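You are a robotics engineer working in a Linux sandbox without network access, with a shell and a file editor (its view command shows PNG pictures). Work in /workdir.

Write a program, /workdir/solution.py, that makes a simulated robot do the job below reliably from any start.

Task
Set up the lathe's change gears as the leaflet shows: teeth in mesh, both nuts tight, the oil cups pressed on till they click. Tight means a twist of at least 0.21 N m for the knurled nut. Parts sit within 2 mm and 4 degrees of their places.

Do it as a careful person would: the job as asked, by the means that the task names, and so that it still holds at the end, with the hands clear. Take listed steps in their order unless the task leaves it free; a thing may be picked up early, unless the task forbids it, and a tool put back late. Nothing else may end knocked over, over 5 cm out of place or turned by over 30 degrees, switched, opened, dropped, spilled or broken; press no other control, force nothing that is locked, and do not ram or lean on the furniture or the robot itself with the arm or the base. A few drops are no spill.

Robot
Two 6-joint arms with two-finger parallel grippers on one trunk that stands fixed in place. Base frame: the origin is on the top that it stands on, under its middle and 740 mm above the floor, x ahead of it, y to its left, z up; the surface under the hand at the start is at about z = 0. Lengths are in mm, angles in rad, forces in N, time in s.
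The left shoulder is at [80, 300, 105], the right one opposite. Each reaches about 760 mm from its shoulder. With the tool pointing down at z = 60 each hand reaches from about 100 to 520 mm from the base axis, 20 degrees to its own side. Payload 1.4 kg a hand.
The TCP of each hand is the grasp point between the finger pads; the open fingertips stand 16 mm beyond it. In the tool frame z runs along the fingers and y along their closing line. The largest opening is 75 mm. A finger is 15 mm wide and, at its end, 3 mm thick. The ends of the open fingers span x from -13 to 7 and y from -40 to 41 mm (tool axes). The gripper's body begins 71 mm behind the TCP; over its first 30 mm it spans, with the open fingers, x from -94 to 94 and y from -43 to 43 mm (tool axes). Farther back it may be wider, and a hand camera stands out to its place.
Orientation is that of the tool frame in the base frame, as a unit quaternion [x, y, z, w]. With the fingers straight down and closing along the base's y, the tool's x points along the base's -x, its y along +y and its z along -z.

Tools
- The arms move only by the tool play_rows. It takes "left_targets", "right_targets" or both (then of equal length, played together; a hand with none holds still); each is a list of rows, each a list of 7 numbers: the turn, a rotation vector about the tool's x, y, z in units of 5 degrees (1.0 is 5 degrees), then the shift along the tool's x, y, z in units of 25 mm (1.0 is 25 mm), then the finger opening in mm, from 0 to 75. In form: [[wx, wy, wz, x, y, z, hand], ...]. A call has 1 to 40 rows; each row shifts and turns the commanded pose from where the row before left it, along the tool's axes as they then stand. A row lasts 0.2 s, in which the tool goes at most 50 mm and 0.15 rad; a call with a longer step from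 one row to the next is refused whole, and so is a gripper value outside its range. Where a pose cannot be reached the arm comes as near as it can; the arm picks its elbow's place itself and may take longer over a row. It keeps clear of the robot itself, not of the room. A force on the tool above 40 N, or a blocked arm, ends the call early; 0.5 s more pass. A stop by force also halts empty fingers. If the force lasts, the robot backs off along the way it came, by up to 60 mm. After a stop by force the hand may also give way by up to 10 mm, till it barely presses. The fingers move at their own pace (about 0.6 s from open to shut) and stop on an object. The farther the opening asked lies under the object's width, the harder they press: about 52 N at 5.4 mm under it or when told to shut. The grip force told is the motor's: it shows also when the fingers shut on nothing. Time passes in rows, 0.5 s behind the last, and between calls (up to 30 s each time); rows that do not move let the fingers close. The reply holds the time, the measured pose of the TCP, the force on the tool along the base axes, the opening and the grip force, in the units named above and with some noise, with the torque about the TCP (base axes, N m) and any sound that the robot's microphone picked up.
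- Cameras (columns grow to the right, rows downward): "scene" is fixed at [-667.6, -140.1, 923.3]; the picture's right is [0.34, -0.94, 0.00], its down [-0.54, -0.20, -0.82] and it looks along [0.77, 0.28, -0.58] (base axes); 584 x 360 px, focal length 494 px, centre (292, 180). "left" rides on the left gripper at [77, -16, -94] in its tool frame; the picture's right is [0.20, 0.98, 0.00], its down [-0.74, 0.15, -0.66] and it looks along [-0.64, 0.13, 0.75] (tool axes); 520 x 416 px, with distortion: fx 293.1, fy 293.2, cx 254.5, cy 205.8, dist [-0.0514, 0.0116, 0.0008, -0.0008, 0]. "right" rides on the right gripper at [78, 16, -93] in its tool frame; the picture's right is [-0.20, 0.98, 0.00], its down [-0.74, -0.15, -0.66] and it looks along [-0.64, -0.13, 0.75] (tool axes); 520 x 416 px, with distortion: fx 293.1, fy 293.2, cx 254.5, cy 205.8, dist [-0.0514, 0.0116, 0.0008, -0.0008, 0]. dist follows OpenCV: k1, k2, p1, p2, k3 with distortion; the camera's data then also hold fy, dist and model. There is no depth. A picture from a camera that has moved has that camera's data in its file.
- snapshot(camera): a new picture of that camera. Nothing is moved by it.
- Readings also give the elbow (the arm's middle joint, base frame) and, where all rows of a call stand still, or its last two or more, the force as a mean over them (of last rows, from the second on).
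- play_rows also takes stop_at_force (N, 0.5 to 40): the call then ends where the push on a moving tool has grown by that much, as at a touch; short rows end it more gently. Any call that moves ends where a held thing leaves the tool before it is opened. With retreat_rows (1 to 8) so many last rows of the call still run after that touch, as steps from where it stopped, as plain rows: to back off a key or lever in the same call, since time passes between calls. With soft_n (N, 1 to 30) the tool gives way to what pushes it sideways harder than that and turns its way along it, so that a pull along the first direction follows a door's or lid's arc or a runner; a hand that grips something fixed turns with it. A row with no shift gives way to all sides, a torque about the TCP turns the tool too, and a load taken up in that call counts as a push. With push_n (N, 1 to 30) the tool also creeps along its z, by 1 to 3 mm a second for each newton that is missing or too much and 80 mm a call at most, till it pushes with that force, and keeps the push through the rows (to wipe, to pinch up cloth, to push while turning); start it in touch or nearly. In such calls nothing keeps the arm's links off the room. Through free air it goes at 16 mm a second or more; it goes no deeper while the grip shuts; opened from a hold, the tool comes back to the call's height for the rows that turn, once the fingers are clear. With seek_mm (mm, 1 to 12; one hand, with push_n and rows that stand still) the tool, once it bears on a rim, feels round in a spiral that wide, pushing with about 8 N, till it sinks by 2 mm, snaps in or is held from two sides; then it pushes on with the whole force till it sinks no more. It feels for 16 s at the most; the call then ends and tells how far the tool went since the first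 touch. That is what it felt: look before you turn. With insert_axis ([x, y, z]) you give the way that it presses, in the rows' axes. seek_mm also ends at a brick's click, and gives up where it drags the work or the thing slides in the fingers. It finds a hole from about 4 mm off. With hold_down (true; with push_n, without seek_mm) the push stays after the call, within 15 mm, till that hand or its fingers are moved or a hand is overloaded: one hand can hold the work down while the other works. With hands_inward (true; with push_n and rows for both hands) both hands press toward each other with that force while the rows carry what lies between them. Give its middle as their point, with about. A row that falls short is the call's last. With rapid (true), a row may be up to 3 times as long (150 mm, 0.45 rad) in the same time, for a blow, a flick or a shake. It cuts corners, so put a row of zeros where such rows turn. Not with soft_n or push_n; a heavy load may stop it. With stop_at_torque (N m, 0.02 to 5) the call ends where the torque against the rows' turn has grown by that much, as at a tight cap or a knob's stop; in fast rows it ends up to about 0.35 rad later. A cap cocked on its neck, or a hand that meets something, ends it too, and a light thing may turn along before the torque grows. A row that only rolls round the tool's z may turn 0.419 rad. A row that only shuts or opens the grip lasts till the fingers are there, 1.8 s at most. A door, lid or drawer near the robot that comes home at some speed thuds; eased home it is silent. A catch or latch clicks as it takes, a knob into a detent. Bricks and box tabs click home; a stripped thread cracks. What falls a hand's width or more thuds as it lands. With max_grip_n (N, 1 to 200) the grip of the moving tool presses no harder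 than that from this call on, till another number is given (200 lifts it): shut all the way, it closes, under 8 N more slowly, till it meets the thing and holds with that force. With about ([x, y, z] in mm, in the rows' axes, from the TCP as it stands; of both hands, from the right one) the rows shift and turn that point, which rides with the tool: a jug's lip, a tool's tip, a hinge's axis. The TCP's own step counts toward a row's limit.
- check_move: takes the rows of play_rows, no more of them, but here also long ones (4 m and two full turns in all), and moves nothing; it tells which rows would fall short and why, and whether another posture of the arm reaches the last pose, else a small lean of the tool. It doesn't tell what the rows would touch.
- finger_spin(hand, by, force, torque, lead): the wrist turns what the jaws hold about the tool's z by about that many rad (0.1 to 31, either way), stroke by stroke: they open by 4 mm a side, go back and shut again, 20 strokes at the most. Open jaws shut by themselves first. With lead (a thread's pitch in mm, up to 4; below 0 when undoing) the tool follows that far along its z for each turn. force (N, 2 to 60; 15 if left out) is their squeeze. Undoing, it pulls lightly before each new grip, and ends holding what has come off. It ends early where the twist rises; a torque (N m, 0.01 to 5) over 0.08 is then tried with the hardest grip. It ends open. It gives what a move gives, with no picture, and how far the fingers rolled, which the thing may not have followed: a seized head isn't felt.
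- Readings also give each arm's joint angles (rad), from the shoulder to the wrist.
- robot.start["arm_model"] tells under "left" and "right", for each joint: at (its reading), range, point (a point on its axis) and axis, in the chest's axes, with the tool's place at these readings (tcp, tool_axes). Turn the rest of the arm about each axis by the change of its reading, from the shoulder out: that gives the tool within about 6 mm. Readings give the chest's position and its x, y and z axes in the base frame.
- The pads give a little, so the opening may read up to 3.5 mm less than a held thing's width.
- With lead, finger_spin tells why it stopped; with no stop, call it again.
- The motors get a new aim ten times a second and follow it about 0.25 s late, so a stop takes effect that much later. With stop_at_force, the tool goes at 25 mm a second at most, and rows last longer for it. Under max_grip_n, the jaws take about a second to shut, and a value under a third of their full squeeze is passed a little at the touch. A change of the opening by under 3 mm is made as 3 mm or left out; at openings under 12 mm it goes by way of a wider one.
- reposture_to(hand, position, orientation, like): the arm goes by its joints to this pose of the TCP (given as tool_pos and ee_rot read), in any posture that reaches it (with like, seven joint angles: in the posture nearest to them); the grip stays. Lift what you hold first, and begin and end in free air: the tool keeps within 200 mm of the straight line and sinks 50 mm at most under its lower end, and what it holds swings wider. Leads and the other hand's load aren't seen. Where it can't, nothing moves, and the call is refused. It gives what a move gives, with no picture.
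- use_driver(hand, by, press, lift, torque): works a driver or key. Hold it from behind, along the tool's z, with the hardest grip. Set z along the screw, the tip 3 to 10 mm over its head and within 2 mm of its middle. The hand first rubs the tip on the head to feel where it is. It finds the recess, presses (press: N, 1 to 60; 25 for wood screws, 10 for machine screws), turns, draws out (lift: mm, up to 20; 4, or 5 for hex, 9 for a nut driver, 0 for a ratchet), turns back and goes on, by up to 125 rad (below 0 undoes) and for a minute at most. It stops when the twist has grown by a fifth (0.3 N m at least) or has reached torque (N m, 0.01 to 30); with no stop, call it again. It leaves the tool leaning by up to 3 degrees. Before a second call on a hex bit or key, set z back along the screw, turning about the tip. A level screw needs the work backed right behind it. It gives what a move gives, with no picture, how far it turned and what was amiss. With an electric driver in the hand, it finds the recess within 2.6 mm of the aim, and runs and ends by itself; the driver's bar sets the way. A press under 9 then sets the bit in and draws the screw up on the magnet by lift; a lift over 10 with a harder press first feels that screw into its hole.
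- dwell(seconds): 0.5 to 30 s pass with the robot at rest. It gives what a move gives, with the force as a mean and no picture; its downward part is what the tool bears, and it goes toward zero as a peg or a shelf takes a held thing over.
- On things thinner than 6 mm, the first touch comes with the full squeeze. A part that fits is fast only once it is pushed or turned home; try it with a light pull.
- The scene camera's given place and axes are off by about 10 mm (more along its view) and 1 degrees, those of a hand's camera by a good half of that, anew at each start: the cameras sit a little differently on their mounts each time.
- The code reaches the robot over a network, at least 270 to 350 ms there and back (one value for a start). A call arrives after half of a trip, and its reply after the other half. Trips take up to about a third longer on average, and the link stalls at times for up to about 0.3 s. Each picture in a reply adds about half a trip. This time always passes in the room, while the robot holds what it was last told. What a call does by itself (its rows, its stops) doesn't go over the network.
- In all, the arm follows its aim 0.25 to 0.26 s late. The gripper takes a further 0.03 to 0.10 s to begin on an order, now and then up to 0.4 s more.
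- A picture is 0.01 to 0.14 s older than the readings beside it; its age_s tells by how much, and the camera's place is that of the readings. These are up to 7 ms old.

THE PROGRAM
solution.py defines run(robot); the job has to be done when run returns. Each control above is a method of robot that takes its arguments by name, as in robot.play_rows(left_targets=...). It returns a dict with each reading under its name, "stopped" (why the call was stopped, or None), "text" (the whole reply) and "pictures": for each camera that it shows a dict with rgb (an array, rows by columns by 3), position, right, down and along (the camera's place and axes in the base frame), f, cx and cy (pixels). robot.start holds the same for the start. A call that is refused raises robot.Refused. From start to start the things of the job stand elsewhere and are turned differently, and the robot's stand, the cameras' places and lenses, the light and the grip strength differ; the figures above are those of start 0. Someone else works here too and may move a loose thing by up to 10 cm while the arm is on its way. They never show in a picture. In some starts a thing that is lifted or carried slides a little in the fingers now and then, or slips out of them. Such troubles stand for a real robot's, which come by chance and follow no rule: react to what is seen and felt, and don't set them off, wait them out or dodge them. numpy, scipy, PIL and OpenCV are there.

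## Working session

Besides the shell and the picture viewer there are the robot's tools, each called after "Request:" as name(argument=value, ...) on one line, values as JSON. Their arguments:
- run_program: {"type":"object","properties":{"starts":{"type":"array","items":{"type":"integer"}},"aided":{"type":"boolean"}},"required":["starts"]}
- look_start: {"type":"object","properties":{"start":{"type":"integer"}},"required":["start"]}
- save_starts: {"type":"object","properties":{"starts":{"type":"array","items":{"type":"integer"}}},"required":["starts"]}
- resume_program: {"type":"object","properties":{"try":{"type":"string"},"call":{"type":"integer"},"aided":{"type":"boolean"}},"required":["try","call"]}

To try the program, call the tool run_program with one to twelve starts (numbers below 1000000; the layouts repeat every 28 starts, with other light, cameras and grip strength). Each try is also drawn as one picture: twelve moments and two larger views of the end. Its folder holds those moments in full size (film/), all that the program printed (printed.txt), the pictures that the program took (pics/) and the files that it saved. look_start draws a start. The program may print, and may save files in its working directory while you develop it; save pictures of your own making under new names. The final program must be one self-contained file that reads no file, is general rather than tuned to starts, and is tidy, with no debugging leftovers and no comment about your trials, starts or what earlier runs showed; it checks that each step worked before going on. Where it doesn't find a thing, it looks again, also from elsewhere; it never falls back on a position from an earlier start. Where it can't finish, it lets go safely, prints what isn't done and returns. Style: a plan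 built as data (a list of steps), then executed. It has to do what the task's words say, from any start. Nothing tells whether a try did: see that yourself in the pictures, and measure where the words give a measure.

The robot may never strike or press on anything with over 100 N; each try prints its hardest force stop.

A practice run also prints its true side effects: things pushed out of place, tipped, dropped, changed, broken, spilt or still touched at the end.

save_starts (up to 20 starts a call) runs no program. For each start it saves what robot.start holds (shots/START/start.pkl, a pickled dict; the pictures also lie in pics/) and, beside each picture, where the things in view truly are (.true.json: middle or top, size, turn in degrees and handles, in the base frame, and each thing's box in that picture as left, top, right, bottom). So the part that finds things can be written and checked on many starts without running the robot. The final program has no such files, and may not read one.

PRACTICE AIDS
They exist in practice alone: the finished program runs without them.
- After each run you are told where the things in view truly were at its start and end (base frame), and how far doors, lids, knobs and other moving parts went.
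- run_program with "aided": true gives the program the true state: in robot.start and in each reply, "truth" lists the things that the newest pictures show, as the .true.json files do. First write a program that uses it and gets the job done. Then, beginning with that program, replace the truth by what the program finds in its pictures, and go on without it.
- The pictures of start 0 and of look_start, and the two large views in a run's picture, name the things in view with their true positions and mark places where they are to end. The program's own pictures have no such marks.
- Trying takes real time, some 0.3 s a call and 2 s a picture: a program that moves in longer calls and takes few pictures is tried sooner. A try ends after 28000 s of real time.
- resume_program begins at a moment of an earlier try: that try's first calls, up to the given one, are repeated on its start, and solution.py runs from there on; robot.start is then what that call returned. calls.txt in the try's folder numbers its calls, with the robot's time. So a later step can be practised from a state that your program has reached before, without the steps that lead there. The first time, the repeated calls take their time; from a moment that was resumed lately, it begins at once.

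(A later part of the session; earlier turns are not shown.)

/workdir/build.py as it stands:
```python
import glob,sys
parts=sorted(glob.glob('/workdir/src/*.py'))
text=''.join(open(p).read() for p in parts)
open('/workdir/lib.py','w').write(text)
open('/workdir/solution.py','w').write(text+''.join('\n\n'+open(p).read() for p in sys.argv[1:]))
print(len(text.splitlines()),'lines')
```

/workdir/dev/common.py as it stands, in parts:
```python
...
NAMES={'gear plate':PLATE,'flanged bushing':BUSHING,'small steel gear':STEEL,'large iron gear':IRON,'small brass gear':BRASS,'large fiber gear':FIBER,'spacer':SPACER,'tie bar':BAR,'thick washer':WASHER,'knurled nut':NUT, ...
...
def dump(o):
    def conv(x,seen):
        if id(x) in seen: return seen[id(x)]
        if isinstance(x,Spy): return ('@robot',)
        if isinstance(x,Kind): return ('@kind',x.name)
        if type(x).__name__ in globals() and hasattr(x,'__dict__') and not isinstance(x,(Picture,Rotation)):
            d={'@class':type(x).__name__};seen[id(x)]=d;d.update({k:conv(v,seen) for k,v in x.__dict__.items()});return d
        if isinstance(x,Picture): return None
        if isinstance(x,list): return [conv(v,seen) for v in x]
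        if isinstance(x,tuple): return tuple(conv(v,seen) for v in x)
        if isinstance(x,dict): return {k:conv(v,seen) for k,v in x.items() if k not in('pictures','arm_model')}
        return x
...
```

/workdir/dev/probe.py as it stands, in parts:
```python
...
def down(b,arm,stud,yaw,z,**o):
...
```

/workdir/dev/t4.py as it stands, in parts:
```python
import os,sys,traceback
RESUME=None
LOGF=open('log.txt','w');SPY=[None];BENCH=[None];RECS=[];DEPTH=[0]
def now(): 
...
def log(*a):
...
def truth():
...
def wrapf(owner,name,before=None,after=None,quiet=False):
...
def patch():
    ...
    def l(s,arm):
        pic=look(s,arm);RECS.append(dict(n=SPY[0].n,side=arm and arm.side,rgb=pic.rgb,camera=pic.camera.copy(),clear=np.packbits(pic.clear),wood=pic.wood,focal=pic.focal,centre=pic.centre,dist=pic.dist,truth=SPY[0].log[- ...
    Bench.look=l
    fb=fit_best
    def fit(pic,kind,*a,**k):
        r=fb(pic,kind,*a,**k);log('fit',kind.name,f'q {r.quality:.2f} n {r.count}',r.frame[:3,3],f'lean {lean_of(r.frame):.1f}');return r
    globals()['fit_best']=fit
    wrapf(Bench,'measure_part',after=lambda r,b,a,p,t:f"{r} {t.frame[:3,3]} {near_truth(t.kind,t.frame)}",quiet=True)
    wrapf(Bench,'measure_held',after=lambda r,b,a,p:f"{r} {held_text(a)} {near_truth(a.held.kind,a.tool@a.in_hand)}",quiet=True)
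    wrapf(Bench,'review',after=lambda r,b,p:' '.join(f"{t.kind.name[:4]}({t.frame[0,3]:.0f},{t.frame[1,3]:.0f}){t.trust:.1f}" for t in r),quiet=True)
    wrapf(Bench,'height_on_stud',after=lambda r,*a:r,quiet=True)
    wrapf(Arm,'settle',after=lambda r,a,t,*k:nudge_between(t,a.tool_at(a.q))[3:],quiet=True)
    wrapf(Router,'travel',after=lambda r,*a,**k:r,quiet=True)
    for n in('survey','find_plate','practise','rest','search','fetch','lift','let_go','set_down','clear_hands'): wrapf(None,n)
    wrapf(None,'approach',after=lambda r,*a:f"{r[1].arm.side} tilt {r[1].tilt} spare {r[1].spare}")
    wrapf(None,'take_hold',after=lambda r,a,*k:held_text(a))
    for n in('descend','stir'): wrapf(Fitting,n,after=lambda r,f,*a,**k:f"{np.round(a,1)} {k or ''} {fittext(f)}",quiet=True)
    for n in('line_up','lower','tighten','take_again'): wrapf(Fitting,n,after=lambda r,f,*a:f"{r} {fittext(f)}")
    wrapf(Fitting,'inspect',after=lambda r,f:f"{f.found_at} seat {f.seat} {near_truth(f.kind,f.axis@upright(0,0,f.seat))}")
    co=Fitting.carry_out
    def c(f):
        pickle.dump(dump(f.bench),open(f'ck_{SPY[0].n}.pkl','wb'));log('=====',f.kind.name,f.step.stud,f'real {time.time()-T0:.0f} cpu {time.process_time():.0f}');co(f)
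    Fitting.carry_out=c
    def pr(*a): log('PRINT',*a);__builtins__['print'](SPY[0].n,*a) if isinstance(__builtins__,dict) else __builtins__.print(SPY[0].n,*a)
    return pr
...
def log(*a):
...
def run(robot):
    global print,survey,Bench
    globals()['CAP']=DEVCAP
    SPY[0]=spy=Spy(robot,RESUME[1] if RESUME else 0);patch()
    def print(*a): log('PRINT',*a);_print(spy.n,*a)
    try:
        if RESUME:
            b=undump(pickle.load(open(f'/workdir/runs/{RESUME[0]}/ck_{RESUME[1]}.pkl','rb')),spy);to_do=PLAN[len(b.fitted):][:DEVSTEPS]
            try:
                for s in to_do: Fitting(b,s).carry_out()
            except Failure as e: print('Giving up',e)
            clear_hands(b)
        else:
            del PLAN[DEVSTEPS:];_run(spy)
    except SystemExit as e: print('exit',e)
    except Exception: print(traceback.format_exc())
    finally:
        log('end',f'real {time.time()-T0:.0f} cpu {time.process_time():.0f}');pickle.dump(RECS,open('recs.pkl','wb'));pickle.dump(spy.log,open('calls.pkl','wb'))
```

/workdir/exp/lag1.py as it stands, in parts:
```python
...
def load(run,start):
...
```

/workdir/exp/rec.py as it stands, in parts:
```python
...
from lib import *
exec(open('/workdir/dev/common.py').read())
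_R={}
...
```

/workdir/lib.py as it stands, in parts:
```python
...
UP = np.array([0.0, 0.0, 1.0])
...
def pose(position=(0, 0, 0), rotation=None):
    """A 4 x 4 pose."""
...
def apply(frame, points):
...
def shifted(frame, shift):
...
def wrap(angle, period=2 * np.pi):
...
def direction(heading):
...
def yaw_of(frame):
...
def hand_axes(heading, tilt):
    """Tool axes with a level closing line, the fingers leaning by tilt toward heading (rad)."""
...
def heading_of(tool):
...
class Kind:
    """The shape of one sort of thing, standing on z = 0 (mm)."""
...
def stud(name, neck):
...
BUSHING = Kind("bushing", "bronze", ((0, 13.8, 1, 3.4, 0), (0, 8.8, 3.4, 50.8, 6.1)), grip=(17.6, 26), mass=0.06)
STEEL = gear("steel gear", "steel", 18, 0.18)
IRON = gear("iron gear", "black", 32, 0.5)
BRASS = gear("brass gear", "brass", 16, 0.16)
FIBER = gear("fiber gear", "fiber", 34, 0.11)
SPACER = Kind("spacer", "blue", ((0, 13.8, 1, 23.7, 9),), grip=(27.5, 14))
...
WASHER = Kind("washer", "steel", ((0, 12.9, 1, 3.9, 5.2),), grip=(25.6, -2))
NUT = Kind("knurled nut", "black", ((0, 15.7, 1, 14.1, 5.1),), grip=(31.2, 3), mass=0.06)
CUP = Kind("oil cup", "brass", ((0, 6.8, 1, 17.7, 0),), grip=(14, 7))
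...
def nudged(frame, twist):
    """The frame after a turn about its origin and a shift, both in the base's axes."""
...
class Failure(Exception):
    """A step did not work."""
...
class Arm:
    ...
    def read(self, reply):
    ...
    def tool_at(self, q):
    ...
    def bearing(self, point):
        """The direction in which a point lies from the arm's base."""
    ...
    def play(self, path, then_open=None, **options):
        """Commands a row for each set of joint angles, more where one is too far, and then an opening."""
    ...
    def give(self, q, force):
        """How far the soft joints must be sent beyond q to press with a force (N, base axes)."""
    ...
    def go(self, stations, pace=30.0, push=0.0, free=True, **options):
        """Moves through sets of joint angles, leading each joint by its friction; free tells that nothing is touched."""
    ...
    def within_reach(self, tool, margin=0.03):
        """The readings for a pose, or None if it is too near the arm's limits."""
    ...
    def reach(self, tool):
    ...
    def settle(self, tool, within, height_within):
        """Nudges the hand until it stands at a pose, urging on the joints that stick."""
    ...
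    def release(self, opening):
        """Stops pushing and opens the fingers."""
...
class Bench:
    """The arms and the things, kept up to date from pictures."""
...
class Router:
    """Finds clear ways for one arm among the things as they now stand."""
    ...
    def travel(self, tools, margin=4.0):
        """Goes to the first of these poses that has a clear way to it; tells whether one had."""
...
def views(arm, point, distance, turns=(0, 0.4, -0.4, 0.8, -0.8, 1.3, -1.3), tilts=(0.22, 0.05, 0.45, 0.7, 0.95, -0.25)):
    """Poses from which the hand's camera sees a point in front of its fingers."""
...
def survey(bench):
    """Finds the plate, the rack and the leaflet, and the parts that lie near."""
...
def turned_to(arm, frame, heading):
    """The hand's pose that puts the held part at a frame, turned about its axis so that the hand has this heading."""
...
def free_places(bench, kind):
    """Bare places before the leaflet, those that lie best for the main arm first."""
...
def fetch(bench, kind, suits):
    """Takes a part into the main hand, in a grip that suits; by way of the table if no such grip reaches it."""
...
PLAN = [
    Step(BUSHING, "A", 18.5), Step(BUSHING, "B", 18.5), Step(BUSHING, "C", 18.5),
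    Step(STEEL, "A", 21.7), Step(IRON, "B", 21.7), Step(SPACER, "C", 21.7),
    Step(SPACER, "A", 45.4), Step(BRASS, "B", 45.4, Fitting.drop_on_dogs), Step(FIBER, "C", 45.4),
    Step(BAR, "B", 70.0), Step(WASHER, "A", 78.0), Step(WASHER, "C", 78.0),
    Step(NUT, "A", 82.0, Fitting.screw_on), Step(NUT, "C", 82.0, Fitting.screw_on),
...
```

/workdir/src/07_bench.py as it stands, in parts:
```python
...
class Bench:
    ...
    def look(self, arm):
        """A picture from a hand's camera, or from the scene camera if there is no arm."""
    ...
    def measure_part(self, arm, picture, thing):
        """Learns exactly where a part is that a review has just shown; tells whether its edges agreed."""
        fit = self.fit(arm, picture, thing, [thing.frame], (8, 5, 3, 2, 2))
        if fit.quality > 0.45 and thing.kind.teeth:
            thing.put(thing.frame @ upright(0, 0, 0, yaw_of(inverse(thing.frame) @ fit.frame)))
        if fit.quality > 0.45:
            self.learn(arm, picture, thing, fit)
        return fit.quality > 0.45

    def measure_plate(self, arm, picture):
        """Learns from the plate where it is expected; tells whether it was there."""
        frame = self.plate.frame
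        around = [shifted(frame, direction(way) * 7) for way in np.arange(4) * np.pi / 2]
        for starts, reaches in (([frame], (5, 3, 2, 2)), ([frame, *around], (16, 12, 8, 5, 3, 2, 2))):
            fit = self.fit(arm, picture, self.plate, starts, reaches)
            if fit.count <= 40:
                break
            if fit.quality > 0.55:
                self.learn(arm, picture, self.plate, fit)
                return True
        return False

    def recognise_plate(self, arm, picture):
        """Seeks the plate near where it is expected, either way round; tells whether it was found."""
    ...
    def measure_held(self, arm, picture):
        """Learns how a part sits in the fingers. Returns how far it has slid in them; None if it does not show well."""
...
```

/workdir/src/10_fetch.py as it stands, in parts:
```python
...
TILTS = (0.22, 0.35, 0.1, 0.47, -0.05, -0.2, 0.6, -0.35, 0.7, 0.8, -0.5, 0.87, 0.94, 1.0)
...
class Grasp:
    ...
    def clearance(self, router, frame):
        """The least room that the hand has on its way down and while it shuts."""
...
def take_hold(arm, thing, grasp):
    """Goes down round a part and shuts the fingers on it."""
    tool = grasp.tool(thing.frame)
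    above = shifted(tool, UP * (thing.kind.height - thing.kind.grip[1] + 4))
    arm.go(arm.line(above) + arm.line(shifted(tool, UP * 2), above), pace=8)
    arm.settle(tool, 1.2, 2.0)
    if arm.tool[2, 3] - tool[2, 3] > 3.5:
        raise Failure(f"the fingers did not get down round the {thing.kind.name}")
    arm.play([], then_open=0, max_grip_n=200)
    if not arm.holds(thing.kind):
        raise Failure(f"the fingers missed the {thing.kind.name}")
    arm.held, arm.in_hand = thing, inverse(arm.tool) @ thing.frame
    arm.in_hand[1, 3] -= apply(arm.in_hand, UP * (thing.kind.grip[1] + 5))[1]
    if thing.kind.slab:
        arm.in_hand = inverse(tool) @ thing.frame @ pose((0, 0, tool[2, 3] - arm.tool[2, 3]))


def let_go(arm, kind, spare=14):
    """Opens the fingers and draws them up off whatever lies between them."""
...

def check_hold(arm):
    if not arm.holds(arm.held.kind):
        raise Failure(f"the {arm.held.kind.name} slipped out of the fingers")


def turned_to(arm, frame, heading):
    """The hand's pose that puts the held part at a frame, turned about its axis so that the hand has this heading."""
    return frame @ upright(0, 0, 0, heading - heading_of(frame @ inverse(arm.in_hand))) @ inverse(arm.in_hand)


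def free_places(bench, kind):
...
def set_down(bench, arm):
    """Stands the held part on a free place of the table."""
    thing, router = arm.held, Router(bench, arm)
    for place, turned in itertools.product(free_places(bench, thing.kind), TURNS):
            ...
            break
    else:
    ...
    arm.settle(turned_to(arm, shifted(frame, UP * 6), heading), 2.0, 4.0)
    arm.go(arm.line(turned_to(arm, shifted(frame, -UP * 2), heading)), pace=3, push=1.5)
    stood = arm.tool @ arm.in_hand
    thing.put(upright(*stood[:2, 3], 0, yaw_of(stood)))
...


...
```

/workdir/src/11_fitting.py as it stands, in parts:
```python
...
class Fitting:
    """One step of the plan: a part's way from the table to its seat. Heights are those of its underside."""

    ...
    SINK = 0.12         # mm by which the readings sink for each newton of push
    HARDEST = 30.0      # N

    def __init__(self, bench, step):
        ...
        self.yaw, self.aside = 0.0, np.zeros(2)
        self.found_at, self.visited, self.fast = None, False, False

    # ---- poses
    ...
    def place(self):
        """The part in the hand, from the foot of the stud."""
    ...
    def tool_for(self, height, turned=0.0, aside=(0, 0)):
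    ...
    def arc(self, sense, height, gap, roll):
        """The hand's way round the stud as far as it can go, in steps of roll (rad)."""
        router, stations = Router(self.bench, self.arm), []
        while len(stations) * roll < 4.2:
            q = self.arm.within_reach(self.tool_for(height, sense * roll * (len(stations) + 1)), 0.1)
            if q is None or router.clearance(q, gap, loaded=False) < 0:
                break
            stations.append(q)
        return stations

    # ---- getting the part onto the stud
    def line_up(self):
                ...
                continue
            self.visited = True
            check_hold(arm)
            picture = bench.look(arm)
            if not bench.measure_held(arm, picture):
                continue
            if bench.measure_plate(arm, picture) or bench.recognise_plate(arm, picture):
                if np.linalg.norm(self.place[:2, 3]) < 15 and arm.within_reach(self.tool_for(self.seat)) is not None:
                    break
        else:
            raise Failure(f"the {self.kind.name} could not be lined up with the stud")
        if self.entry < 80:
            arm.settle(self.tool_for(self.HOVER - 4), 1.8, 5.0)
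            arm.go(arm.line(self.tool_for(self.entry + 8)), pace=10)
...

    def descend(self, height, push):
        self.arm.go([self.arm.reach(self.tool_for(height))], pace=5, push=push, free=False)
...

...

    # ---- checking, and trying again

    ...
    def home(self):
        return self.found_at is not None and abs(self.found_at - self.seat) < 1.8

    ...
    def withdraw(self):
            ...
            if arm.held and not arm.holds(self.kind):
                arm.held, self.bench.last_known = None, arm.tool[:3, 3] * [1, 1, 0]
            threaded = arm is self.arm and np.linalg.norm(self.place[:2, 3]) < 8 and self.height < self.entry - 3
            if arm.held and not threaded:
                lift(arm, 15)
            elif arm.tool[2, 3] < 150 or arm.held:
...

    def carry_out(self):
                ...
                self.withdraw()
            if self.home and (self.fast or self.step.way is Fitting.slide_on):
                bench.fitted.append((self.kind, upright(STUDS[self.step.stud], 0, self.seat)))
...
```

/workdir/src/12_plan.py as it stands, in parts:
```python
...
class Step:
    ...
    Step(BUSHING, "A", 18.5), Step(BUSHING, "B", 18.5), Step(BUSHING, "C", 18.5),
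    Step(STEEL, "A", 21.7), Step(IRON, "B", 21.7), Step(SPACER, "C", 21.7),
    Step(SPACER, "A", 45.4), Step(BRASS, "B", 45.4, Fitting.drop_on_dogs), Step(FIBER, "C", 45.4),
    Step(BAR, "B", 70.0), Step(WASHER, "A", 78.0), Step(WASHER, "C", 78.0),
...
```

```bash
cd /workdir; python - <<'E'
p='src/07_bench.py';s=open(p).read()
s=s.replace('''        fit = self.fit(arm, picture, thing, [thing.frame], (8, 5, 3, 2, 2))
''','''        starts = [thing.frame @ pose((slide, 0, 0)) for slide in ((0, 4, -4, 8, -8) if thing.kind.slab else (0,))]
        fit = self.fit(arm, picture, thing, starts, (8, 5, 3, 2, 2))
''')
s=s.replace('''            if fit.count <= 40:
                break
            if fit.quality > 0.55:
''','''            if fit.count < 20:
                break
            if fit.quality > 0.52 + 9 / fit.count:
''')
open(p,'w').write(s)

p='src/10_fetch.py';s=open(p).read()
s=s.replace('''    arm.settle(tool, 1.2, 2.0)
    if arm.tool[2, 3] - tool[2, 3] > 3.5:
''','''    arm.settle(tool, 1.2, 2.0)
    if arm.tool[2, 3] - tool[2, 3] > 2.5:
        arm.go([arm.reach(tool)], pace=3, push=1.5, free=False)
    if arm.tool[2, 3] - tool[2, 3] > 3.5:
''')
s=s.replace("pace=3, push=1.5)\n    stood","pace=3, push=1.5, free=False)\n    stood")
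open(p,'w').write(s)

p='src/11_fitting.py';s=open(p).read()
s=s.replace("HARDEST = 30.0      # N","HARDEST = 26.0      # N")
s=s.replace('''        self.found_at, self.visited, self.fast = None, False, False
''','''        self.found_at, self.visited, self.fast, self.tolerance = None, False, False, 1.3
        self.arm.clicks = 0
''')
s=s.replace('''            self.visited = True
            check_hold(arm)
            picture = bench.look(arm)
            if not bench.measure_held(arm, picture):
                continue
            if bench.measure_plate(arm, picture) or bench.recognise_plate(arm, picture):
                if np.linalg.norm(self.place[:2, 3]) < 15 and arm.within_reach(self.tool_for(self.seat)) is not None:
                    break
''','''            check_hold(arm)
            picture = bench.look(arm)
            slid = bench.measure_held(arm, picture)
            if slid is not None and slid > 4.5 and self.kind.height > 10:
                set_down(bench, arm)
                raise Failure(f"the {self.kind.name} slid in the fingers")
            if slid is not None and (bench.measure_plate(arm, picture) or bench.recognise_plate(arm, picture)):
                if np.linalg.norm(self.place[:2, 3]) < 15 and arm.within_reach(self.tool_for(self.seat)) is not None:
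                    break
''')
s=s.replace('''        if self.entry < 80:
            arm.settle''','''        self.visited = True
        if self.entry < 80:
            arm.settle''')
a=s.index('    def descend(self');b=s.index('    # ---- checking, and trying again')
s=s[:a]+'''    def move(self, tools, push, pace=5.0, **options):
        """Takes the hand through some poses while the part bears on the stud."""
        self.arm.go([self.arm.reach(tool) for tool in tools], pace=pace, push=push, free=False, **options)
        check_hold(self.arm)

    def descend(self, height, push, pace=5.0):
        self.move([self.tool_for(height)], push, pace)

    def stir(self, force, push):
        """Presses the part round in a circle, and rocks it about the stud's axis, while pushing it down."""
        arm, height, rock, tools = self.arm, self.height - 1, 0.015 if self.kind.slab else 0.07, []
        for angle in np.arange(1, 13) * np.pi / 6:
            q = arm.reach(self.tool_for(height, rock * np.sin(2 * angle)))
            tools.append(arm.tool_at(q + arm.give(q, force * direction(angle))))
        self.move(tools + [self.tool_for(height)], push, pace=20)

    def aim_anew(self, number):
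        """Lifts the part off the stud's rim and holds it over the next point of a spiral."""
        self.aside = 0.9 * np.sqrt(number) * direction(2.4 * number)[:2]
        self.descend(self.height + 4, push=0)
        self.arm.settle(self.tool_for(self.entry + 3.5), 0.7, 2.5)

    def turn_teeth(self, number):
        """Lifts a gear off its neighbour's teeth and turns it by a part of a tooth."""
        shares = wrap(0.38 * np.array([number - 1, number]), 1.0)
        height, turned = self.seat + 15, (shares[1] - shares[0]) * 2 * np.pi / self.kind.teeth
        self.move([self.tool_for(height), self.tool_for(height, turned)], push=0)
        self.yaw += turned

    def lower(self, goal, meshing=False):
        """Slides the part down to a height, pushing harder where it is snug and working it past what it catches on."""
        push, lowest, caught_at, catches = 0.0, self.height, np.inf, 0
        while self.height > goal + 1.5:
            entering = self.height > self.entry - 3
            aim = self.height - 7 if entering else max(self.height - 16 + push / 3, goal - 3)
            self.descend(aim, push, 2.5 if entering else 5.0)
            if np.linalg.norm(self.place[:2, 3]) > 7:
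                raise Failure(f"the {self.kind.name} went beside the stud")
            height, on_rim = self.height, self.height > self.entry - 3
            on_teeth = meshing and 6 < height - self.seat < 12.5
            snug = self.entry == self.BUSHING_TOP and not on_rim and not on_teeth
            push = float(np.clip(push + (0.4 if snug else 0.17) * (height - aim), 0, 3 if on_rim else self.HARDEST))
            stalled, lowest = height > lowest - 1.2, min(height, lowest)
            if stalled and height < goal + 3:
                break
            if stalled:
                caught_at, catches = (height, 1) if height < caught_at - 3 else (caught_at, catches + 1)
                if catches > 9:
                    raise Failure(f"the {self.kind.name} sticks {height - goal:.0f} mm above its seat")
                if on_teeth:
                    self.turn_teeth(catches)
                elif on_rim and catches % 2 == 0:
                    self.aim_anew(catches // 2 - 1)
                elif not snug:
                    self.stir(1 + catches / (8 if on_rim else 3), push=3)

    # ---- the ways of bringing a part home

    def slide_on(self, meshing=False):
        self.lower(self.seat - min(self.kind.grip[1], 0), meshing)
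        self.descend(self.height - 4, min(self.arm.push + 6, self.HARDEST + 2))

    def mesh_in(self):
        self.slide_on(meshing=True)

    def drop_on_dogs(self):
        """Turns the gear until the pockets under it fall over the dogs of the gear below."""
        self.lower(self.seat + 4)
        self.descend(self.seat - 1, push=2)
        riding, roll = self.height, 0.08
        for sense in (-1, 1):
            tools = self.arc(sense, self.seat - 1, self.kind.grip[0] + 14, roll)
            while tools and self.height > max(riding - 2.6, self.seat + 1):
                self.move(tools[:10], push=2, pace=15)
                self.yaw, tools = self.yaw + sense * roll * len(tools[:10]), tools[10:]
        self.descend(self.height - 3, push=6)

    def screw_on(self):
        """Runs the nut down its thread stroke by stroke, and tightens it."""
        arm, roll, gap = self.arm, 0.13, self.kind.grip[0] + 15
        self.lower(self.THREAD_TOP)
        height = min(self.height, self.THREAD_TOP)
        for _ in range(25):
            began = self.yaw
            if self.tighten(height) or not self.run_down(height, gap, roll) and self.tighten(height):
                return
            height = max(height - self.PITCH * wrap(began - self.yaw - np.pi + 0.5) / (2 * np.pi) - 0.63, self.seat)
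            arm.release(gap)
            tools = self.arc(1, height + 0.5, gap, roll)
            self.move(tools or [self.tool_for(height)], push=0, pace=20, then_open=0)
            self.yaw += roll * len(tools)
        raise Failure("the nut does not come tight")

    def run_down(self, height, gap, roll):
        """Turns the nut as far as the hand can go; tells whether it ran freely all the way."""
        try:
            self.move(self.arc(-1, height - 1, gap, roll) or [self.tool_for(height)], push=2, pace=20, stop_at_torque=0.18)
            return True
        except Stopped as stop:
            if "torque" not in str(stop):
                raise
            return False
        finally:
            self.yaw = yaw_of(self.place)

    def tighten(self, height):
        """Turns the nut a little, and again with a harder grip while it resists; tells whether it withstood enough."""
        for grip in (25, 35, 50):
            tools = self.arc(-1, height - 0.5, self.kind.grip[0], 0.05)[:4]
            if len(tools) < 4:
                break
            self.move(tools, push=1.5, pace=7, max_grip_n=grip)
            self.yaw, twist = yaw_of(self.place), self.arm.reply[self.arm.side + "_torque"][2]
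            self.fast = twist > self.TIGHT
            if self.fast or twist < 0.2:
                break
        return self.fast

    def snap_on(self):
        """Presses the cup harder and harder until it clicks: in the grip, and then on its top."""
        arm = self.arm
        self.lower(self.seat + 1)
        for push in range(8, 25, 4):
            if not arm.clicks and self.height > self.seat - 2:
                self.descend(self.height - 1, push)
        if not arm.clicks:
            axes = hand_axes(heading_of(arm.tool), TILTS[0])
            touch = pose(apply(self.axis, UP * (self.seat + self.kind.height)) - axes @ (4, 0, 16), axes)
            let_go(arm, self.kind)
            arm.play([], then_open=0)
            arm.settle(shifted(touch, UP * 7), 1.2, 2.5)
            for push in (2, 14, 24, 31):
                if not arm.clicks:
                    arm.go([arm.reach(touch)], pace=2.5, push=push, free=False)
        self.fast = arm.clicks > 0

'''+s[b:]
s=s.replace('''        router, stations = Router(self.bench, self.arm), []
        while len(stations) * roll < 4.2:
            q = self.arm.within_reach(self.tool_for(height, sense * roll * (len(stations) + 1)), 0.1)
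            if q is None or router.clearance(q, gap, loaded=False) < 0:
                break
            stations.append(q)
        return stations
''','''        router, tools = Router(self.bench, self.arm), []
        while len(tools) * roll < 4.2:
            tool = self.tool_for(height, sense * roll * (len(tools) + 1))
            q = self.arm.within_reach(tool, 0.1)
            if q is None or router.clearance(q, gap, loaded=False) < 0:
                break
            tools.append(tool)
        return tools
''')
s=s.replace("    HARDEST = 26.0      # N\n","    HARDEST = 26.0      # N\n    TIGHT = 0.42        # N m as read: what is asked, the wrist's friction and a margin\n")
s=s.replace("return self.found_at is not None and abs(self.found_at - self.seat) < 1.8","return self.found_at is not None and self.found_at < self.seat + self.tolerance")
s=s.replace("if self.home and (self.fast or self.step.way is Fitting.slide_on):","if self.home and (self.fast or self.kind not in (NUT, CUP)):")
s=s.replace('''                bench.last_known = None
                return
''','''                bench.last_known = None
                return
            self.tolerance += 0.3 * (self.found_at is not None and self.tolerance < 1.8)
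''')
s=s.replace("self.PITCH * wrap(began - self.yaw - np.pi + 0.5) / (2 * np.pi) - 0.63","self.PITCH * ((began - self.yaw + 0.5) % (2 * np.pi) - 0.5) / (2 * np.pi)")
open(p,'w').write(s)
p='src/12_plan.py';s=open(p).read()
s=s.replace('Step(IRON, "B", 21.7)','Step(IRON, "B", 21.7, Fitting.mesh_in)').replace('Step(FIBER, "C", 45.4)','Step(FIBER, "C", 45.4, Fitting.mesh_in)')
open(p,'w').write(s)
E
grep -n "measure_held" src/*; sed -n '/def withdraw/,$p' src/11_fitting.py | head -5
```

```text
src/07_bench.py:220:    def measure_held(self, arm, picture):
src/10_fetch.py:163:    bench.measure_held(arm, look_round(bench, arm)[0])
src/11_fitting.py:77:            slid = bench.measure_held(arm, picture)
    def withdraw(self):
        """Leaves the part if it is on the stud, and brings the hands up; looks at the stud if they were there."""
        self.found_at = None
        for arm in self.bench.arms:
            if arm.held and not arm.holds(self.kind):
```

```bash
cd /workdir; python - <<'E'
p='dev/t4.py';s=open(p).read()
s=s.replace("for n in('descend','stir'):","for n in('descend','stir','aim_anew','turn_teeth'):")
s=s.replace("""    wrapf(Bench,'measure_held',after=lambda r,b,a,p:f"{r} ""","""    wrapf(Bench,'measure_held',after=lambda r,b,a,p:f"{r and round(r,1)} """)
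s=s.replace("for n in('line_up','lower','tighten','take_again'): wrapf(Fitting,n,after=lambda r,f,*a:","for n in('line_up','lower','tighten','take_again'): wrapf(Fitting,n,after=lambda r,f,*a,**k:")
s=s.replace("""        else:
            del PLAN""","""        elif which(robot) in MODES: MODES[which(robot)](spy)
        else:
            del PLAN""")
s=s.replace("RESUME=None\n","""RESUME=None;MODES={}
def which(robot):
    for n in MODES:
        st=pickle.load(open(f'/workdir/shots/{n}/start.pkl','rb'))
        if all(np.allclose(st[k],robot.start[k],atol=.35) for k in('left_tool_pos','right_tool_pos')): return n
""")
open(p,'w').write(s)
E
cat > dev/drop.py <<'E'
def drop(b,arm,H,rng,speed):
    """lets the held part fall while the hand moves sideways"""
    th=arm.held;router=Router(b,arm)
    for place in free_places(b,th.kind)[::3]:
        if router.travel([turned_to(arm,pose(place+UP*H),arm.bearing(place))],margin=0): break
    else: raise Failure('no place')
    way=direction(arm.bearing(place)+rng.choice([-1.57,1.57,3.14]))
    end=nudged(arm.tool,np.r_[rng.normal(size=2)*.08,0,way*speed*4])
    row=arm.row;cnt=[0]
    def r(tw):
        cnt[0]+=1
        if cnt[0]==3: arm.opening=th.kind.grip[0]+4
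        return row(tw)
    arm.row=r
    try: arm.go([arm.reach(end)],pace=max(speed,3))
    except Failure as e: log('drop',e)
    del arm.row;arm.held=None;return place+way*speed*2
def drops(spy):
    b=Bench(spy,[s.kind for s in PLAN]);survey(b);rng=np.random.default_rng(int(abs(spy.start['left_tool_pos'][0])*10));arm=b.main
    for kind in(BUSHING,CUP,SPACER,BUSHING,CUP,NUT,SPACER,CUP,BRASS,WASHER,BUSHING,NUT,STEEL):
        try:
            fetch(b,kind,lambda ih:True);H=rng.choice([30,70,115,115]);sp=rng.choice([2,12,25]);at=drop(b,arm,H,rng,sp);b.wanted.remove(kind)
            arm.opening=0.;arm.play([],then_open=0);spy.dwell(seconds=2)
            T=[t for t in truth() if NAMES.get(t['name']) is kind];t=min(T,key=lambda t:np.linalg.norm(np.array(t['centre'])-at),default=None)
            print('DROP',kind.name,H,sp,at,t and {k:v for k,v in t.items() if k not in('name','size')})
            if t and np.linalg.norm(np.array(t['centre'])-at)<200: at=np.array(t['centre'],float)*[1,1,0]
            b.fixtures.append((Kind('x','',((0,30,0,32,0),)),pose(at)))
            for turned,d in((0,150),(.6,70)):
                if Router(b,arm).travel(views(arm,at,d,turns=(turned,turned/2))): b.look(arm);log('DROPVIEW',kind.name,len(RECS)-1,at)
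        except Failure as e:
            print('fail',kind.name,e)
            if arm.held: arm.held=None
E
cat > dev/cfg.py <<'E'
DEVCAP=330;DEVSTEPS=10
MODES={6:drops,7:drops,8:drops}
E
python build.py dev/common.py dev/t4.py dev/drop.py dev/cfg.py; sed -i 's/if type(x).__name__ in globals() and hasattr/if type(x).__name__ in globals() and hasattr/' dev/common.py; python - <<'E'
p='/workdir/dev/common.py';s=open(p).read()
s=s.replace("if isinstance(x,Kind): return ('@kind',x.name)","if isinstance(x,Kind): return ('@kind',x.name if x.name!='x' else 'oil cup')")
open(p,'w').write(s)
E
python build.py dev/common.py dev/t4.py dev/drop.py dev/cfg.py; python -c "import solution"
```

```text
2024 lines
2024 lines
```

Request:
run_program(starts=[6,7,8,1,5], aided=true)

```text
start 6: the program ran to its end; ended at 479 s after 223 calls; force stops 0; side effects: none; picture: runs/045_start6/film.png
truly, at the start (base frame, mm): gear plate middle [382.0, 163.0, 53.0], turned -135.0 degrees; flanged bushing middle [378.0, 461.0, 26.0], turned 114.0 degrees; flanged bushing middle [575.0, 222.0, 26.0], turned 57.0 degrees; flanged bushing middle [306.0, 329.0, 26.0], turned 168.0 degrees; small steel gear middle [495.0, 313.0, 12.0], turned -120.0 degrees; large iron gear middle [124.0, 168.0, 14.0], turned -109.0 degrees; small brass gear middle [528.0, 487.0, 12.0], turned -83.0 degrees; large fiber gear middle [710.0, 297.0, 12.0], turned 104.0 degrees; spacer middle [377.0, -210.0, 12.0], turned -51.0 degrees; spacer middle [281.0, 197.0, 12.0], turned 25.0 degrees; tie bar middle [477.0, 115.0, 19.0], turned -135.0 degrees; thick washer middle [391.0, 26.0, 17.0], turned -135.0 degrees; thick washer middle [351.0, -14.0, 17.0], turned -135.0 degrees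; knurled nut middle [240.0, 37.0, 7.0], turned 49.0 degrees; oil cup middle [429.0, 373.0, 9.0], turned -162.0 degrees; oil cup middle [450.0, 416.0, 9.0], turned -123.0 degrees
truly, at the end (base frame, mm): gear plate middle [382.0, 163.0, 53.0], turned -135.0 degrees; flanged bushing middle [401.0, 394.0, 11.0], turned -16.0 degrees; flanged bushing middle [576.0, 222.0, 26.0], turned 64.0 degrees; flanged bushing middle [428.0, 331.0, 12.0], turned 100.0 degrees; small steel gear middle [290.0, 370.0, 12.0], turned -100.0 degrees; large iron gear middle [124.0, 168.0, 14.0], turned -109.0 degrees; small brass gear middle [247.0, 513.0, 12.0], turned -61.0 degrees; large fiber gear middle [710.0, 297.0, 12.0], turned 104.0 degrees; spacer middle [77.0, -31.0, 14.0], turned -38.0 degrees; spacer middle [251.0, 269.0, 14.0], turned 37.0 degrees; tie bar middle [477.0, 115.0, 19.0], turned -135.0 degrees; thick washer middle [391.0, 26.0, 17.0], turned -135.0 degrees; thick washer middle [264.0, -6.0, 2.0], turned -147.0 degrees; knurled nut middle [159.0, -14.0, 7.0], turned -155.0 degrees; knurled nut middle [223.0, 58.0, 7.0], turned 57.0 degrees; oil cup middle [287.0, 255.0, 9.0], turned 70.0 degrees
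38 DROP bushing 70 2 [379.8 308.7   0. ] {'centre': [428.0, 331.0, 12.0], 'yaw': 100.0, 'tilt': 96, 'foot_top_z': [-10.0, 33.0]}
53 DROP oil cup 70 25 [356.9 337.8   0. ] {'centre': [362.0, 326.0, 9.0], 'yaw': -14.0, 'tilt': 0, 'foot_top_z': [0.0, 18.0]}
68 DROP spacer 115 25 [256.1 250.1   0. ] {'centre': [251.0, 269.0, 14.0], 'yaw': 37.0, 'tilt': 90, 'foot_top_z': [-2.0, 31.0]}
79 fail bushing stopped in row 6 (left hand): the held thing left the tool; the commanded pose is now the measured one
88 DROP oil cup 30 12 [346.  435.1   0. ] {'centre': [365.0, 430.0, 7.0], 'yaw': -78.0, 'tilt': 88, 'foot_top_z': [-4.0, 19.0]}
102 DROP knurled nut 30 2 [257.7  39.9   0. ] {'centre': [223.0, 58.0, 7.0], 'yaw': 57.0, 'tilt': 180, 'foot_top_z': [0.0, 14.0]}
138 DROP spacer 115 12 [ 81.7 -16.2   0. ] {'centre': [77.0, -31.0, 14.0], 'yaw': -38.0, 'tilt': 90, 'foot_top_z': [-4.0, 32.0]}
156 DROP oil cup 115 12 [267.5 208.    0. ] {'centre': [287.0, 255.0, 9.0], 'yaw': 70.0, 'tilt': 0, 'foot_top_z': [0.0, 18.0]}
172 DROP brass gear 70 12 [289.9 530.4   0. ] {'centre': [247.0, 513.0, 12.0], 'yaw': -61.0, 'tilt': 0, 'foot_top_z': [0.0, 24.0]}
187 DROP washer 115 12 [242.9   7.6   0. ] {'centre': [264.0, -6.0, 2.0], 'yaw': -147.0, 'tilt': 0, 'foot_top_z': [0.0, 4.0]}
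196 fail bushing stopped in row 3 (left hand): the held thing left the tool; the commanded pose is now the measured one
206 DROP knurled nut 30 2 [159.5 -11.6   0. ] {'centre': [159.0, -14.0, 7.0], 'yaw': -155.0, 'tilt': 0, 'foot_top_z': [0.0, 14.0]}
219 DROP steel gear 70 25 [299.  340.7   0. ] {'centre': [290.0, 370.0, 12.0], 'yaw': -100.0, 'tilt': 0, 'foot_top_z': [0.0, 24.0]}

start 7: the program ran to its end; ended at 421 s after 197 calls; force stops 0; side effects: none; picture: runs/045_start7/film.png
truly, at the start (base frame, mm): gear plate middle [380.0, 175.0, 53.0], turned -135.0 degrees; flanged bushing middle [203.0, 314.0, 26.0], turned -12.0 degrees; flanged bushing middle [584.0, 455.0, 26.0], turned 55.0 degrees; flanged bushing middle [388.0, 478.0, 26.0], turned -149.0 degrees; small steel gear middle [346.0, 357.0, 12.0], turned 86.0 degrees; large iron gear middle [128.0, 44.0, 14.0], turned 44.0 degrees; small brass gear middle [535.0, 296.0, 12.0], turned -126.0 degrees; large fiber gear middle [642.0, 258.0, 12.0], turned 159.0 degrees; spacer middle [178.0, -114.0, 12.0], turned -144.0 degrees; spacer middle [224.0, -141.0, 12.0], turned -103.0 degrees; tie bar middle [479.0, 121.0, 19.0], turned -139.0 degrees; thick washer middle [390.0, 30.0, 17.0], turned -135.0 degrees; thick washer middle [351.0, -14.0, 17.0], turned -135.0 degrees; knurled nut middle [236.0, 34.0, 7.0], turned 173.0 degrees; knurled nut middle [188.0, 218.0, 7.0], turned -130.0 degrees; oil cup middle [325.0, 256.0, 9.0], turned 0.0 degrees
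truly, at the end (base frame, mm): 
39 DROP bushing 70 25 [434.5 299.3   0. ] {'centre': [365.0, 317.0, 11.0], 'yaw': 100.0, 'tilt': 96, 'foot_top_z': [-6.0, 29.0]}
52 DROP oil cup 115 2 [351.3 427.5   0. ] {'centre': [282.0, 473.0, 7.0], 'yaw': 58.0, 'tilt': 88, 'foot_top_z': [-3.0, 18.0]}
66 DROP spacer 115 2 [302.  244.8   0. ] {'centre': [227.0, 315.0, 12.0], 'yaw': 177.0, 'tilt': 180, 'foot_top_z': [0.0, 24.0]}
79 DROP bushing 115 12 [307.9 272.2   0. ] {'centre': [306.0, 267.0, 26.0], 'yaw': 23.0, 'tilt': 0, 'foot_top_z': [0.0, 51.0]}
92 DROP oil cup 30 2 [349.3 422.2   0. ] {'centre': [339.0, 409.0, 7.0], 'yaw': -37.0, 'tilt': 88, 'foot_top_z': [-3.0, 18.0]}
106 DROP knurled nut 115 25 [270.8  49.8   0. ] {'centre': [194.0, 67.0, 7.0], 'yaw': 175.0, 'tilt': 0, 'foot_top_z': [0.0, 14.0]}
121 DROP spacer 70 2 [201.5 -22.5   0. ] {'centre': [166.0, 3.0, 12.0], 'yaw': -100.0, 'tilt': 0, 'foot_top_z': [0.0, 24.0]}
135 DROP oil cup 70 25 [240.4  16.1   0. ] {'centre': [339.0, 409.0, 7.0], 'yaw': -37.0, 'tilt': 88, 'foot_top_z': [-3.0, 18.0]}
152 DROP brass gear 30 25 [379.9 386.    0. ] {'centre': [391.0, 391.0, 12.0], 'yaw': -111.0, 'tilt': 0, 'foot_top_z': [0.0, 24.0]}
167 DROP washer 70 12 [238.5 529.9   0. ] {'centre': [241.0, 533.0, 2.0], 'yaw': -42.0, 'tilt': 0, 'foot_top_z': [0.0, 4.0]}
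180 DROP bushing 115 2 [453.5 319.9   0. ] {'centre': [505.0, 309.0, 12.0], 'yaw': -90.0, 'tilt': 96, 'foot_top_z': [-8.0, 32.0]}
193 DROP knurled nut 70 2 [ 99.3 -51.7   0. ] {'centre': [119.0, -15.0, 7.0], 'yaw': -178.0, 'tilt': 180, 'foot_top_z': [0.0, 14.0]}
197 fail steel gear there is no clear way to the steel gear

start 8: the program ran to its end; ended at 417 s after 194 calls; force stops 0; side effects: cg pinion is still touched; picture: runs/045_start8/film.png
truly, at the start (base frame, mm): gear plate middle [382.0, 164.0, 53.0], turned -134.0 degrees; flanged bushing middle [506.0, 252.0, 26.0], turned -23.0 degrees; flanged bushing middle [468.0, 408.0, 26.0], turned -30.0 degrees; flanged bushing middle [607.0, 451.0, 26.0], turned 45.0 degrees; small steel gear middle [595.0, 242.0, 12.0], turned -143.0 degrees; large iron gear middle [252.0, 285.0, 14.0], turned 15.0 degrees; small brass gear middle [529.0, 316.0, 12.0], turned -155.0 degrees; large fiber gear middle [350.0, 419.0, 12.0], turned -52.0 degrees; spacer middle [287.0, -136.0, 12.0], turned 63.0 degrees; spacer middle [279.0, 50.0, 12.0], turned 41.0 degrees; tie bar middle [478.0, 116.0, 19.0], turned -130.0 degrees; thick washer middle [391.0, 26.0, 17.0], turned -135.0 degrees; thick washer middle [347.0, -14.0, 17.0], turned -129.0 degrees; knurled nut middle [126.0, 34.0, 7.0], turned -140.0 degrees; knurled nut middle [184.0, 74.0, 7.0], turned -37.0 degrees; oil cup middle [172.0, 140.0, 9.0], turned -28.0 degrees
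truly, at the end (base frame, mm): 
39 DROP bushing 30 25 [353.1 363.2   0. ] {'centre': [463.0, 381.0, 12.0], 'yaw': -142.0, 'tilt': 96, 'foot_top_z': [-10.0, 33.0]}
52 DROP oil cup 30 25 [382.5 263.3   0. ] {'centre': [172.0, 140.0, 9.0], 'yaw': -28.0, 'tilt': 0, 'foot_top_z': [0.0, 18.0]}
67 DROP spacer 70 2 [252.3  41.1   0. ] {'centre': [267.0, 88.0, 12.0], 'yaw': -53.0, 'tilt': 180, 'foot_top_z': [0.0, 24.0]}
88 DROP bushing 115 2 [201.5  11.1   0. ] {'centre': [162.0, 60.0, 12.0], 'yaw': 52.0, 'tilt': 96, 'foot_top_z': [-7.0, 30.0]}
102 DROP oil cup 115 12 [250.7  25.2   0. ] {'centre': [300.0, -52.0, 7.0], 'yaw': 28.0, 'tilt': 88, 'foot_top_z': [-3.0, 17.0]}
108 fail knurled nut there is no clear way to the knurled nut
140 DROP spacer 70 2 [232.8  14.4   0. ] {'centre': [193.0, 26.0, 14.0], 'yaw': 74.0, 'tilt': 90, 'foot_top_z': [-2.0, 31.0]}
153 DROP oil cup 115 2 [403.8 341.3   0. ] {'centre': [404.0, 341.0, 9.0], 'yaw': 18.0, 'tilt': 0, 'foot_top_z': [0.0, 18.0]}
167 DROP brass gear 115 25 [266.5 479.6   0. ] {'centre': [307.0, 512.0, 125.0], 'yaw': -116.0, 'tilt': 0, 'foot_top_z': [112.0, 137.0]}
181 DROP washer 115 12 [124.5 -14.2   0. ] {'centre': [347.0, -14.0, 17.0], 'yaw': -129.0, 'tilt': 0, 'foot_top_z': [15.0, 19.0]}
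185 fail bushing there is no clear way to the bushing
185 fail knurled nut there is no clear way to the knurled nut
194 fail steel gear the fingers missed the steel gear

start 1: the program ran to its end; ended at 540 s after 292 calls; force stops 0; side effects: none; picture: runs/045_start1/film.png
truly, at the start (base frame, mm): gear plate middle [373.0, 145.0, 53.0], turned -136.0 degrees; flanged bushing middle [698.0, 240.0, 26.0], turned 18.0 degrees; flanged bushing middle [488.0, 394.0, 26.0], turned 90.0 degrees; flanged bushing middle [332.0, 235.0, 26.0], turned -139.0 degrees; small steel gear middle [380.0, 431.0, 12.0], turned -176.0 degrees; large iron gear middle [218.0, 14.0, 14.0], turned -133.0 degrees; small brass gear middle [524.0, 455.0, 12.0], turned -97.0 degrees; large fiber gear middle [576.0, 257.0, 12.0], turned 66.0 degrees; spacer middle [160.0, -152.0, 12.0], turned -51.0 degrees; spacer middle [268.0, -72.0, 12.0], turned 105.0 degrees; tie bar middle [479.0, 115.0, 19.0], turned -135.0 degrees; knurled nut middle [268.0, 287.0, 7.0], turned -116.0 degrees; knurled nut middle [116.0, 201.0, 7.0], turned 177.0 degrees; oil cup middle [433.0, 311.0, 9.0], turned 85.0 degrees; oil cup middle [280.0, 176.0, 9.0], turned -20.0 degrees; oil cup middle [185.0, 191.0, 9.0], turned -174.0 degrees
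truly, at the end (base frame, mm): gear plate middle [373.0, 145.0, 53.0], turned -136.0 degrees; small steel gear middle [424.0, 194.0, 33.0], turned 122.0 degrees; large iron gear middle [378.0, 150.0, 35.0], turned -77.0 degrees; small brass gear middle [378.0, 150.0, 57.0], turned -82.0 degrees; large fiber gear middle [333.0, 106.0, 57.0], turned 41.0 degrees; spacer middle [423.0, 195.0, 57.0], turned -9.0 degrees; tie bar middle [378.0, 150.0, 74.0], turned -136.0 degrees; thick washer middle [391.0, 26.0, 17.0], turned -135.0 degrees; thick washer middle [350.0, -11.0, 17.0], turned -127.0 degrees; knurled nut middle [268.0, 287.0, 7.0], turned -116.0 degrees; knurled nut middle [116.0, 201.0, 7.0], turned 177.0 degrees; oil cup middle [433.0, 311.0, 9.0], turned 85.0 degrees; oil cup middle [280.0, 176.0, 9.0], turned -20.0 degrees; oil cup middle [185.0, 191.0, 9.0], turned -174.0 degrees; gear grease tin middle [269.0, -410.0, 43.0], turned -135.0 degrees; leaflet middle [573.0, -63.0, 133.0], turned -142.0 degrees
292 All done.

start 5: the program ran to its end; ended at 589 s after 330 calls; force stops 0; side effects: cg bar is still touched; picture: runs/045_start5/film.png
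truly, at the start (base frame, mm): gear plate middle [386.0, 190.0, 53.0], turned -135.0 degrees; flanged bushing middle [206.0, 315.0, 26.0], turned 100.0 degrees; flanged bushing middle [588.0, 424.0, 26.0], turned -87.0 degrees; flanged bushing middle [595.0, 560.0, 26.0], turned -12.0 degrees; small steel gear middle [431.0, 474.0, 12.0], turned -123.0 degrees; large iron gear middle [246.0, 59.0, 14.0], turned -136.0 degrees; small brass gear middle [493.0, 316.0, 12.0], turned 63.0 degrees; large fiber gear middle [692.0, 304.0, 12.0], turned -5.0 degrees; spacer middle [213.0, 136.0, 12.0], turned -109.0 degrees; spacer middle [159.0, -86.0, 12.0], turned 164.0 degrees; tie bar middle [479.0, 115.0, 19.0], turned -135.0 degrees; thick washer middle [394.0, 22.0, 17.0], turned -137.0 degrees; thick washer middle [349.0, -13.0, 17.0], turned -131.0 degrees; knurled nut middle [291.0, -67.0, 7.0], turned -144.0 degrees; knurled nut middle [184.0, 1.0, 7.0], turned 84.0 degrees; oil cup middle [313.0, 334.0, 9.0], turned 16.0 degrees
truly, at the end (base frame, mm): gear plate middle [386.0, 190.0, 53.0], turned -135.0 degrees; small steel gear middle [436.0, 240.0, 33.0], turned 149.0 degrees; large iron gear middle [391.0, 195.0, 35.0], turned -69.0 degrees; small brass gear middle [391.0, 195.0, 57.0], turned 116.0 degrees; large fiber gear middle [346.0, 151.0, 57.0], turned -22.0 degrees; spacer middle [436.0, 240.0, 57.0], turned -122.0 degrees; tie bar middle [391.0, 197.0, 106.0], turned -135.0 degrees; thick washer middle [349.0, -13.0, 17.0], turned -131.0 degrees; knurled nut middle [291.0, -67.0, 7.0], turned -144.0 degrees; knurled nut middle [184.0, 1.0, 7.0], turned 84.0 degrees; oil cup middle [313.0, 334.0, 9.0], turned 16.0 degrees; oil cup middle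 [442.0, 364.0, 9.0], turned -172.0 degrees; gear grease tin middle [269.0, -410.0, 43.0], turned -135.0 degrees; leaflet middle [595.0, -21.0, 133.0], turned -132.0 degrees
32 Trouble: stopped in row 1 (left hand): the held thing left the tool; the commanded pose is now the measured one.
262 Trouble: stopped in row 6 (left hand): the held thing left the tool; the commanded pose is now the measured one.
330 exit call cap
```

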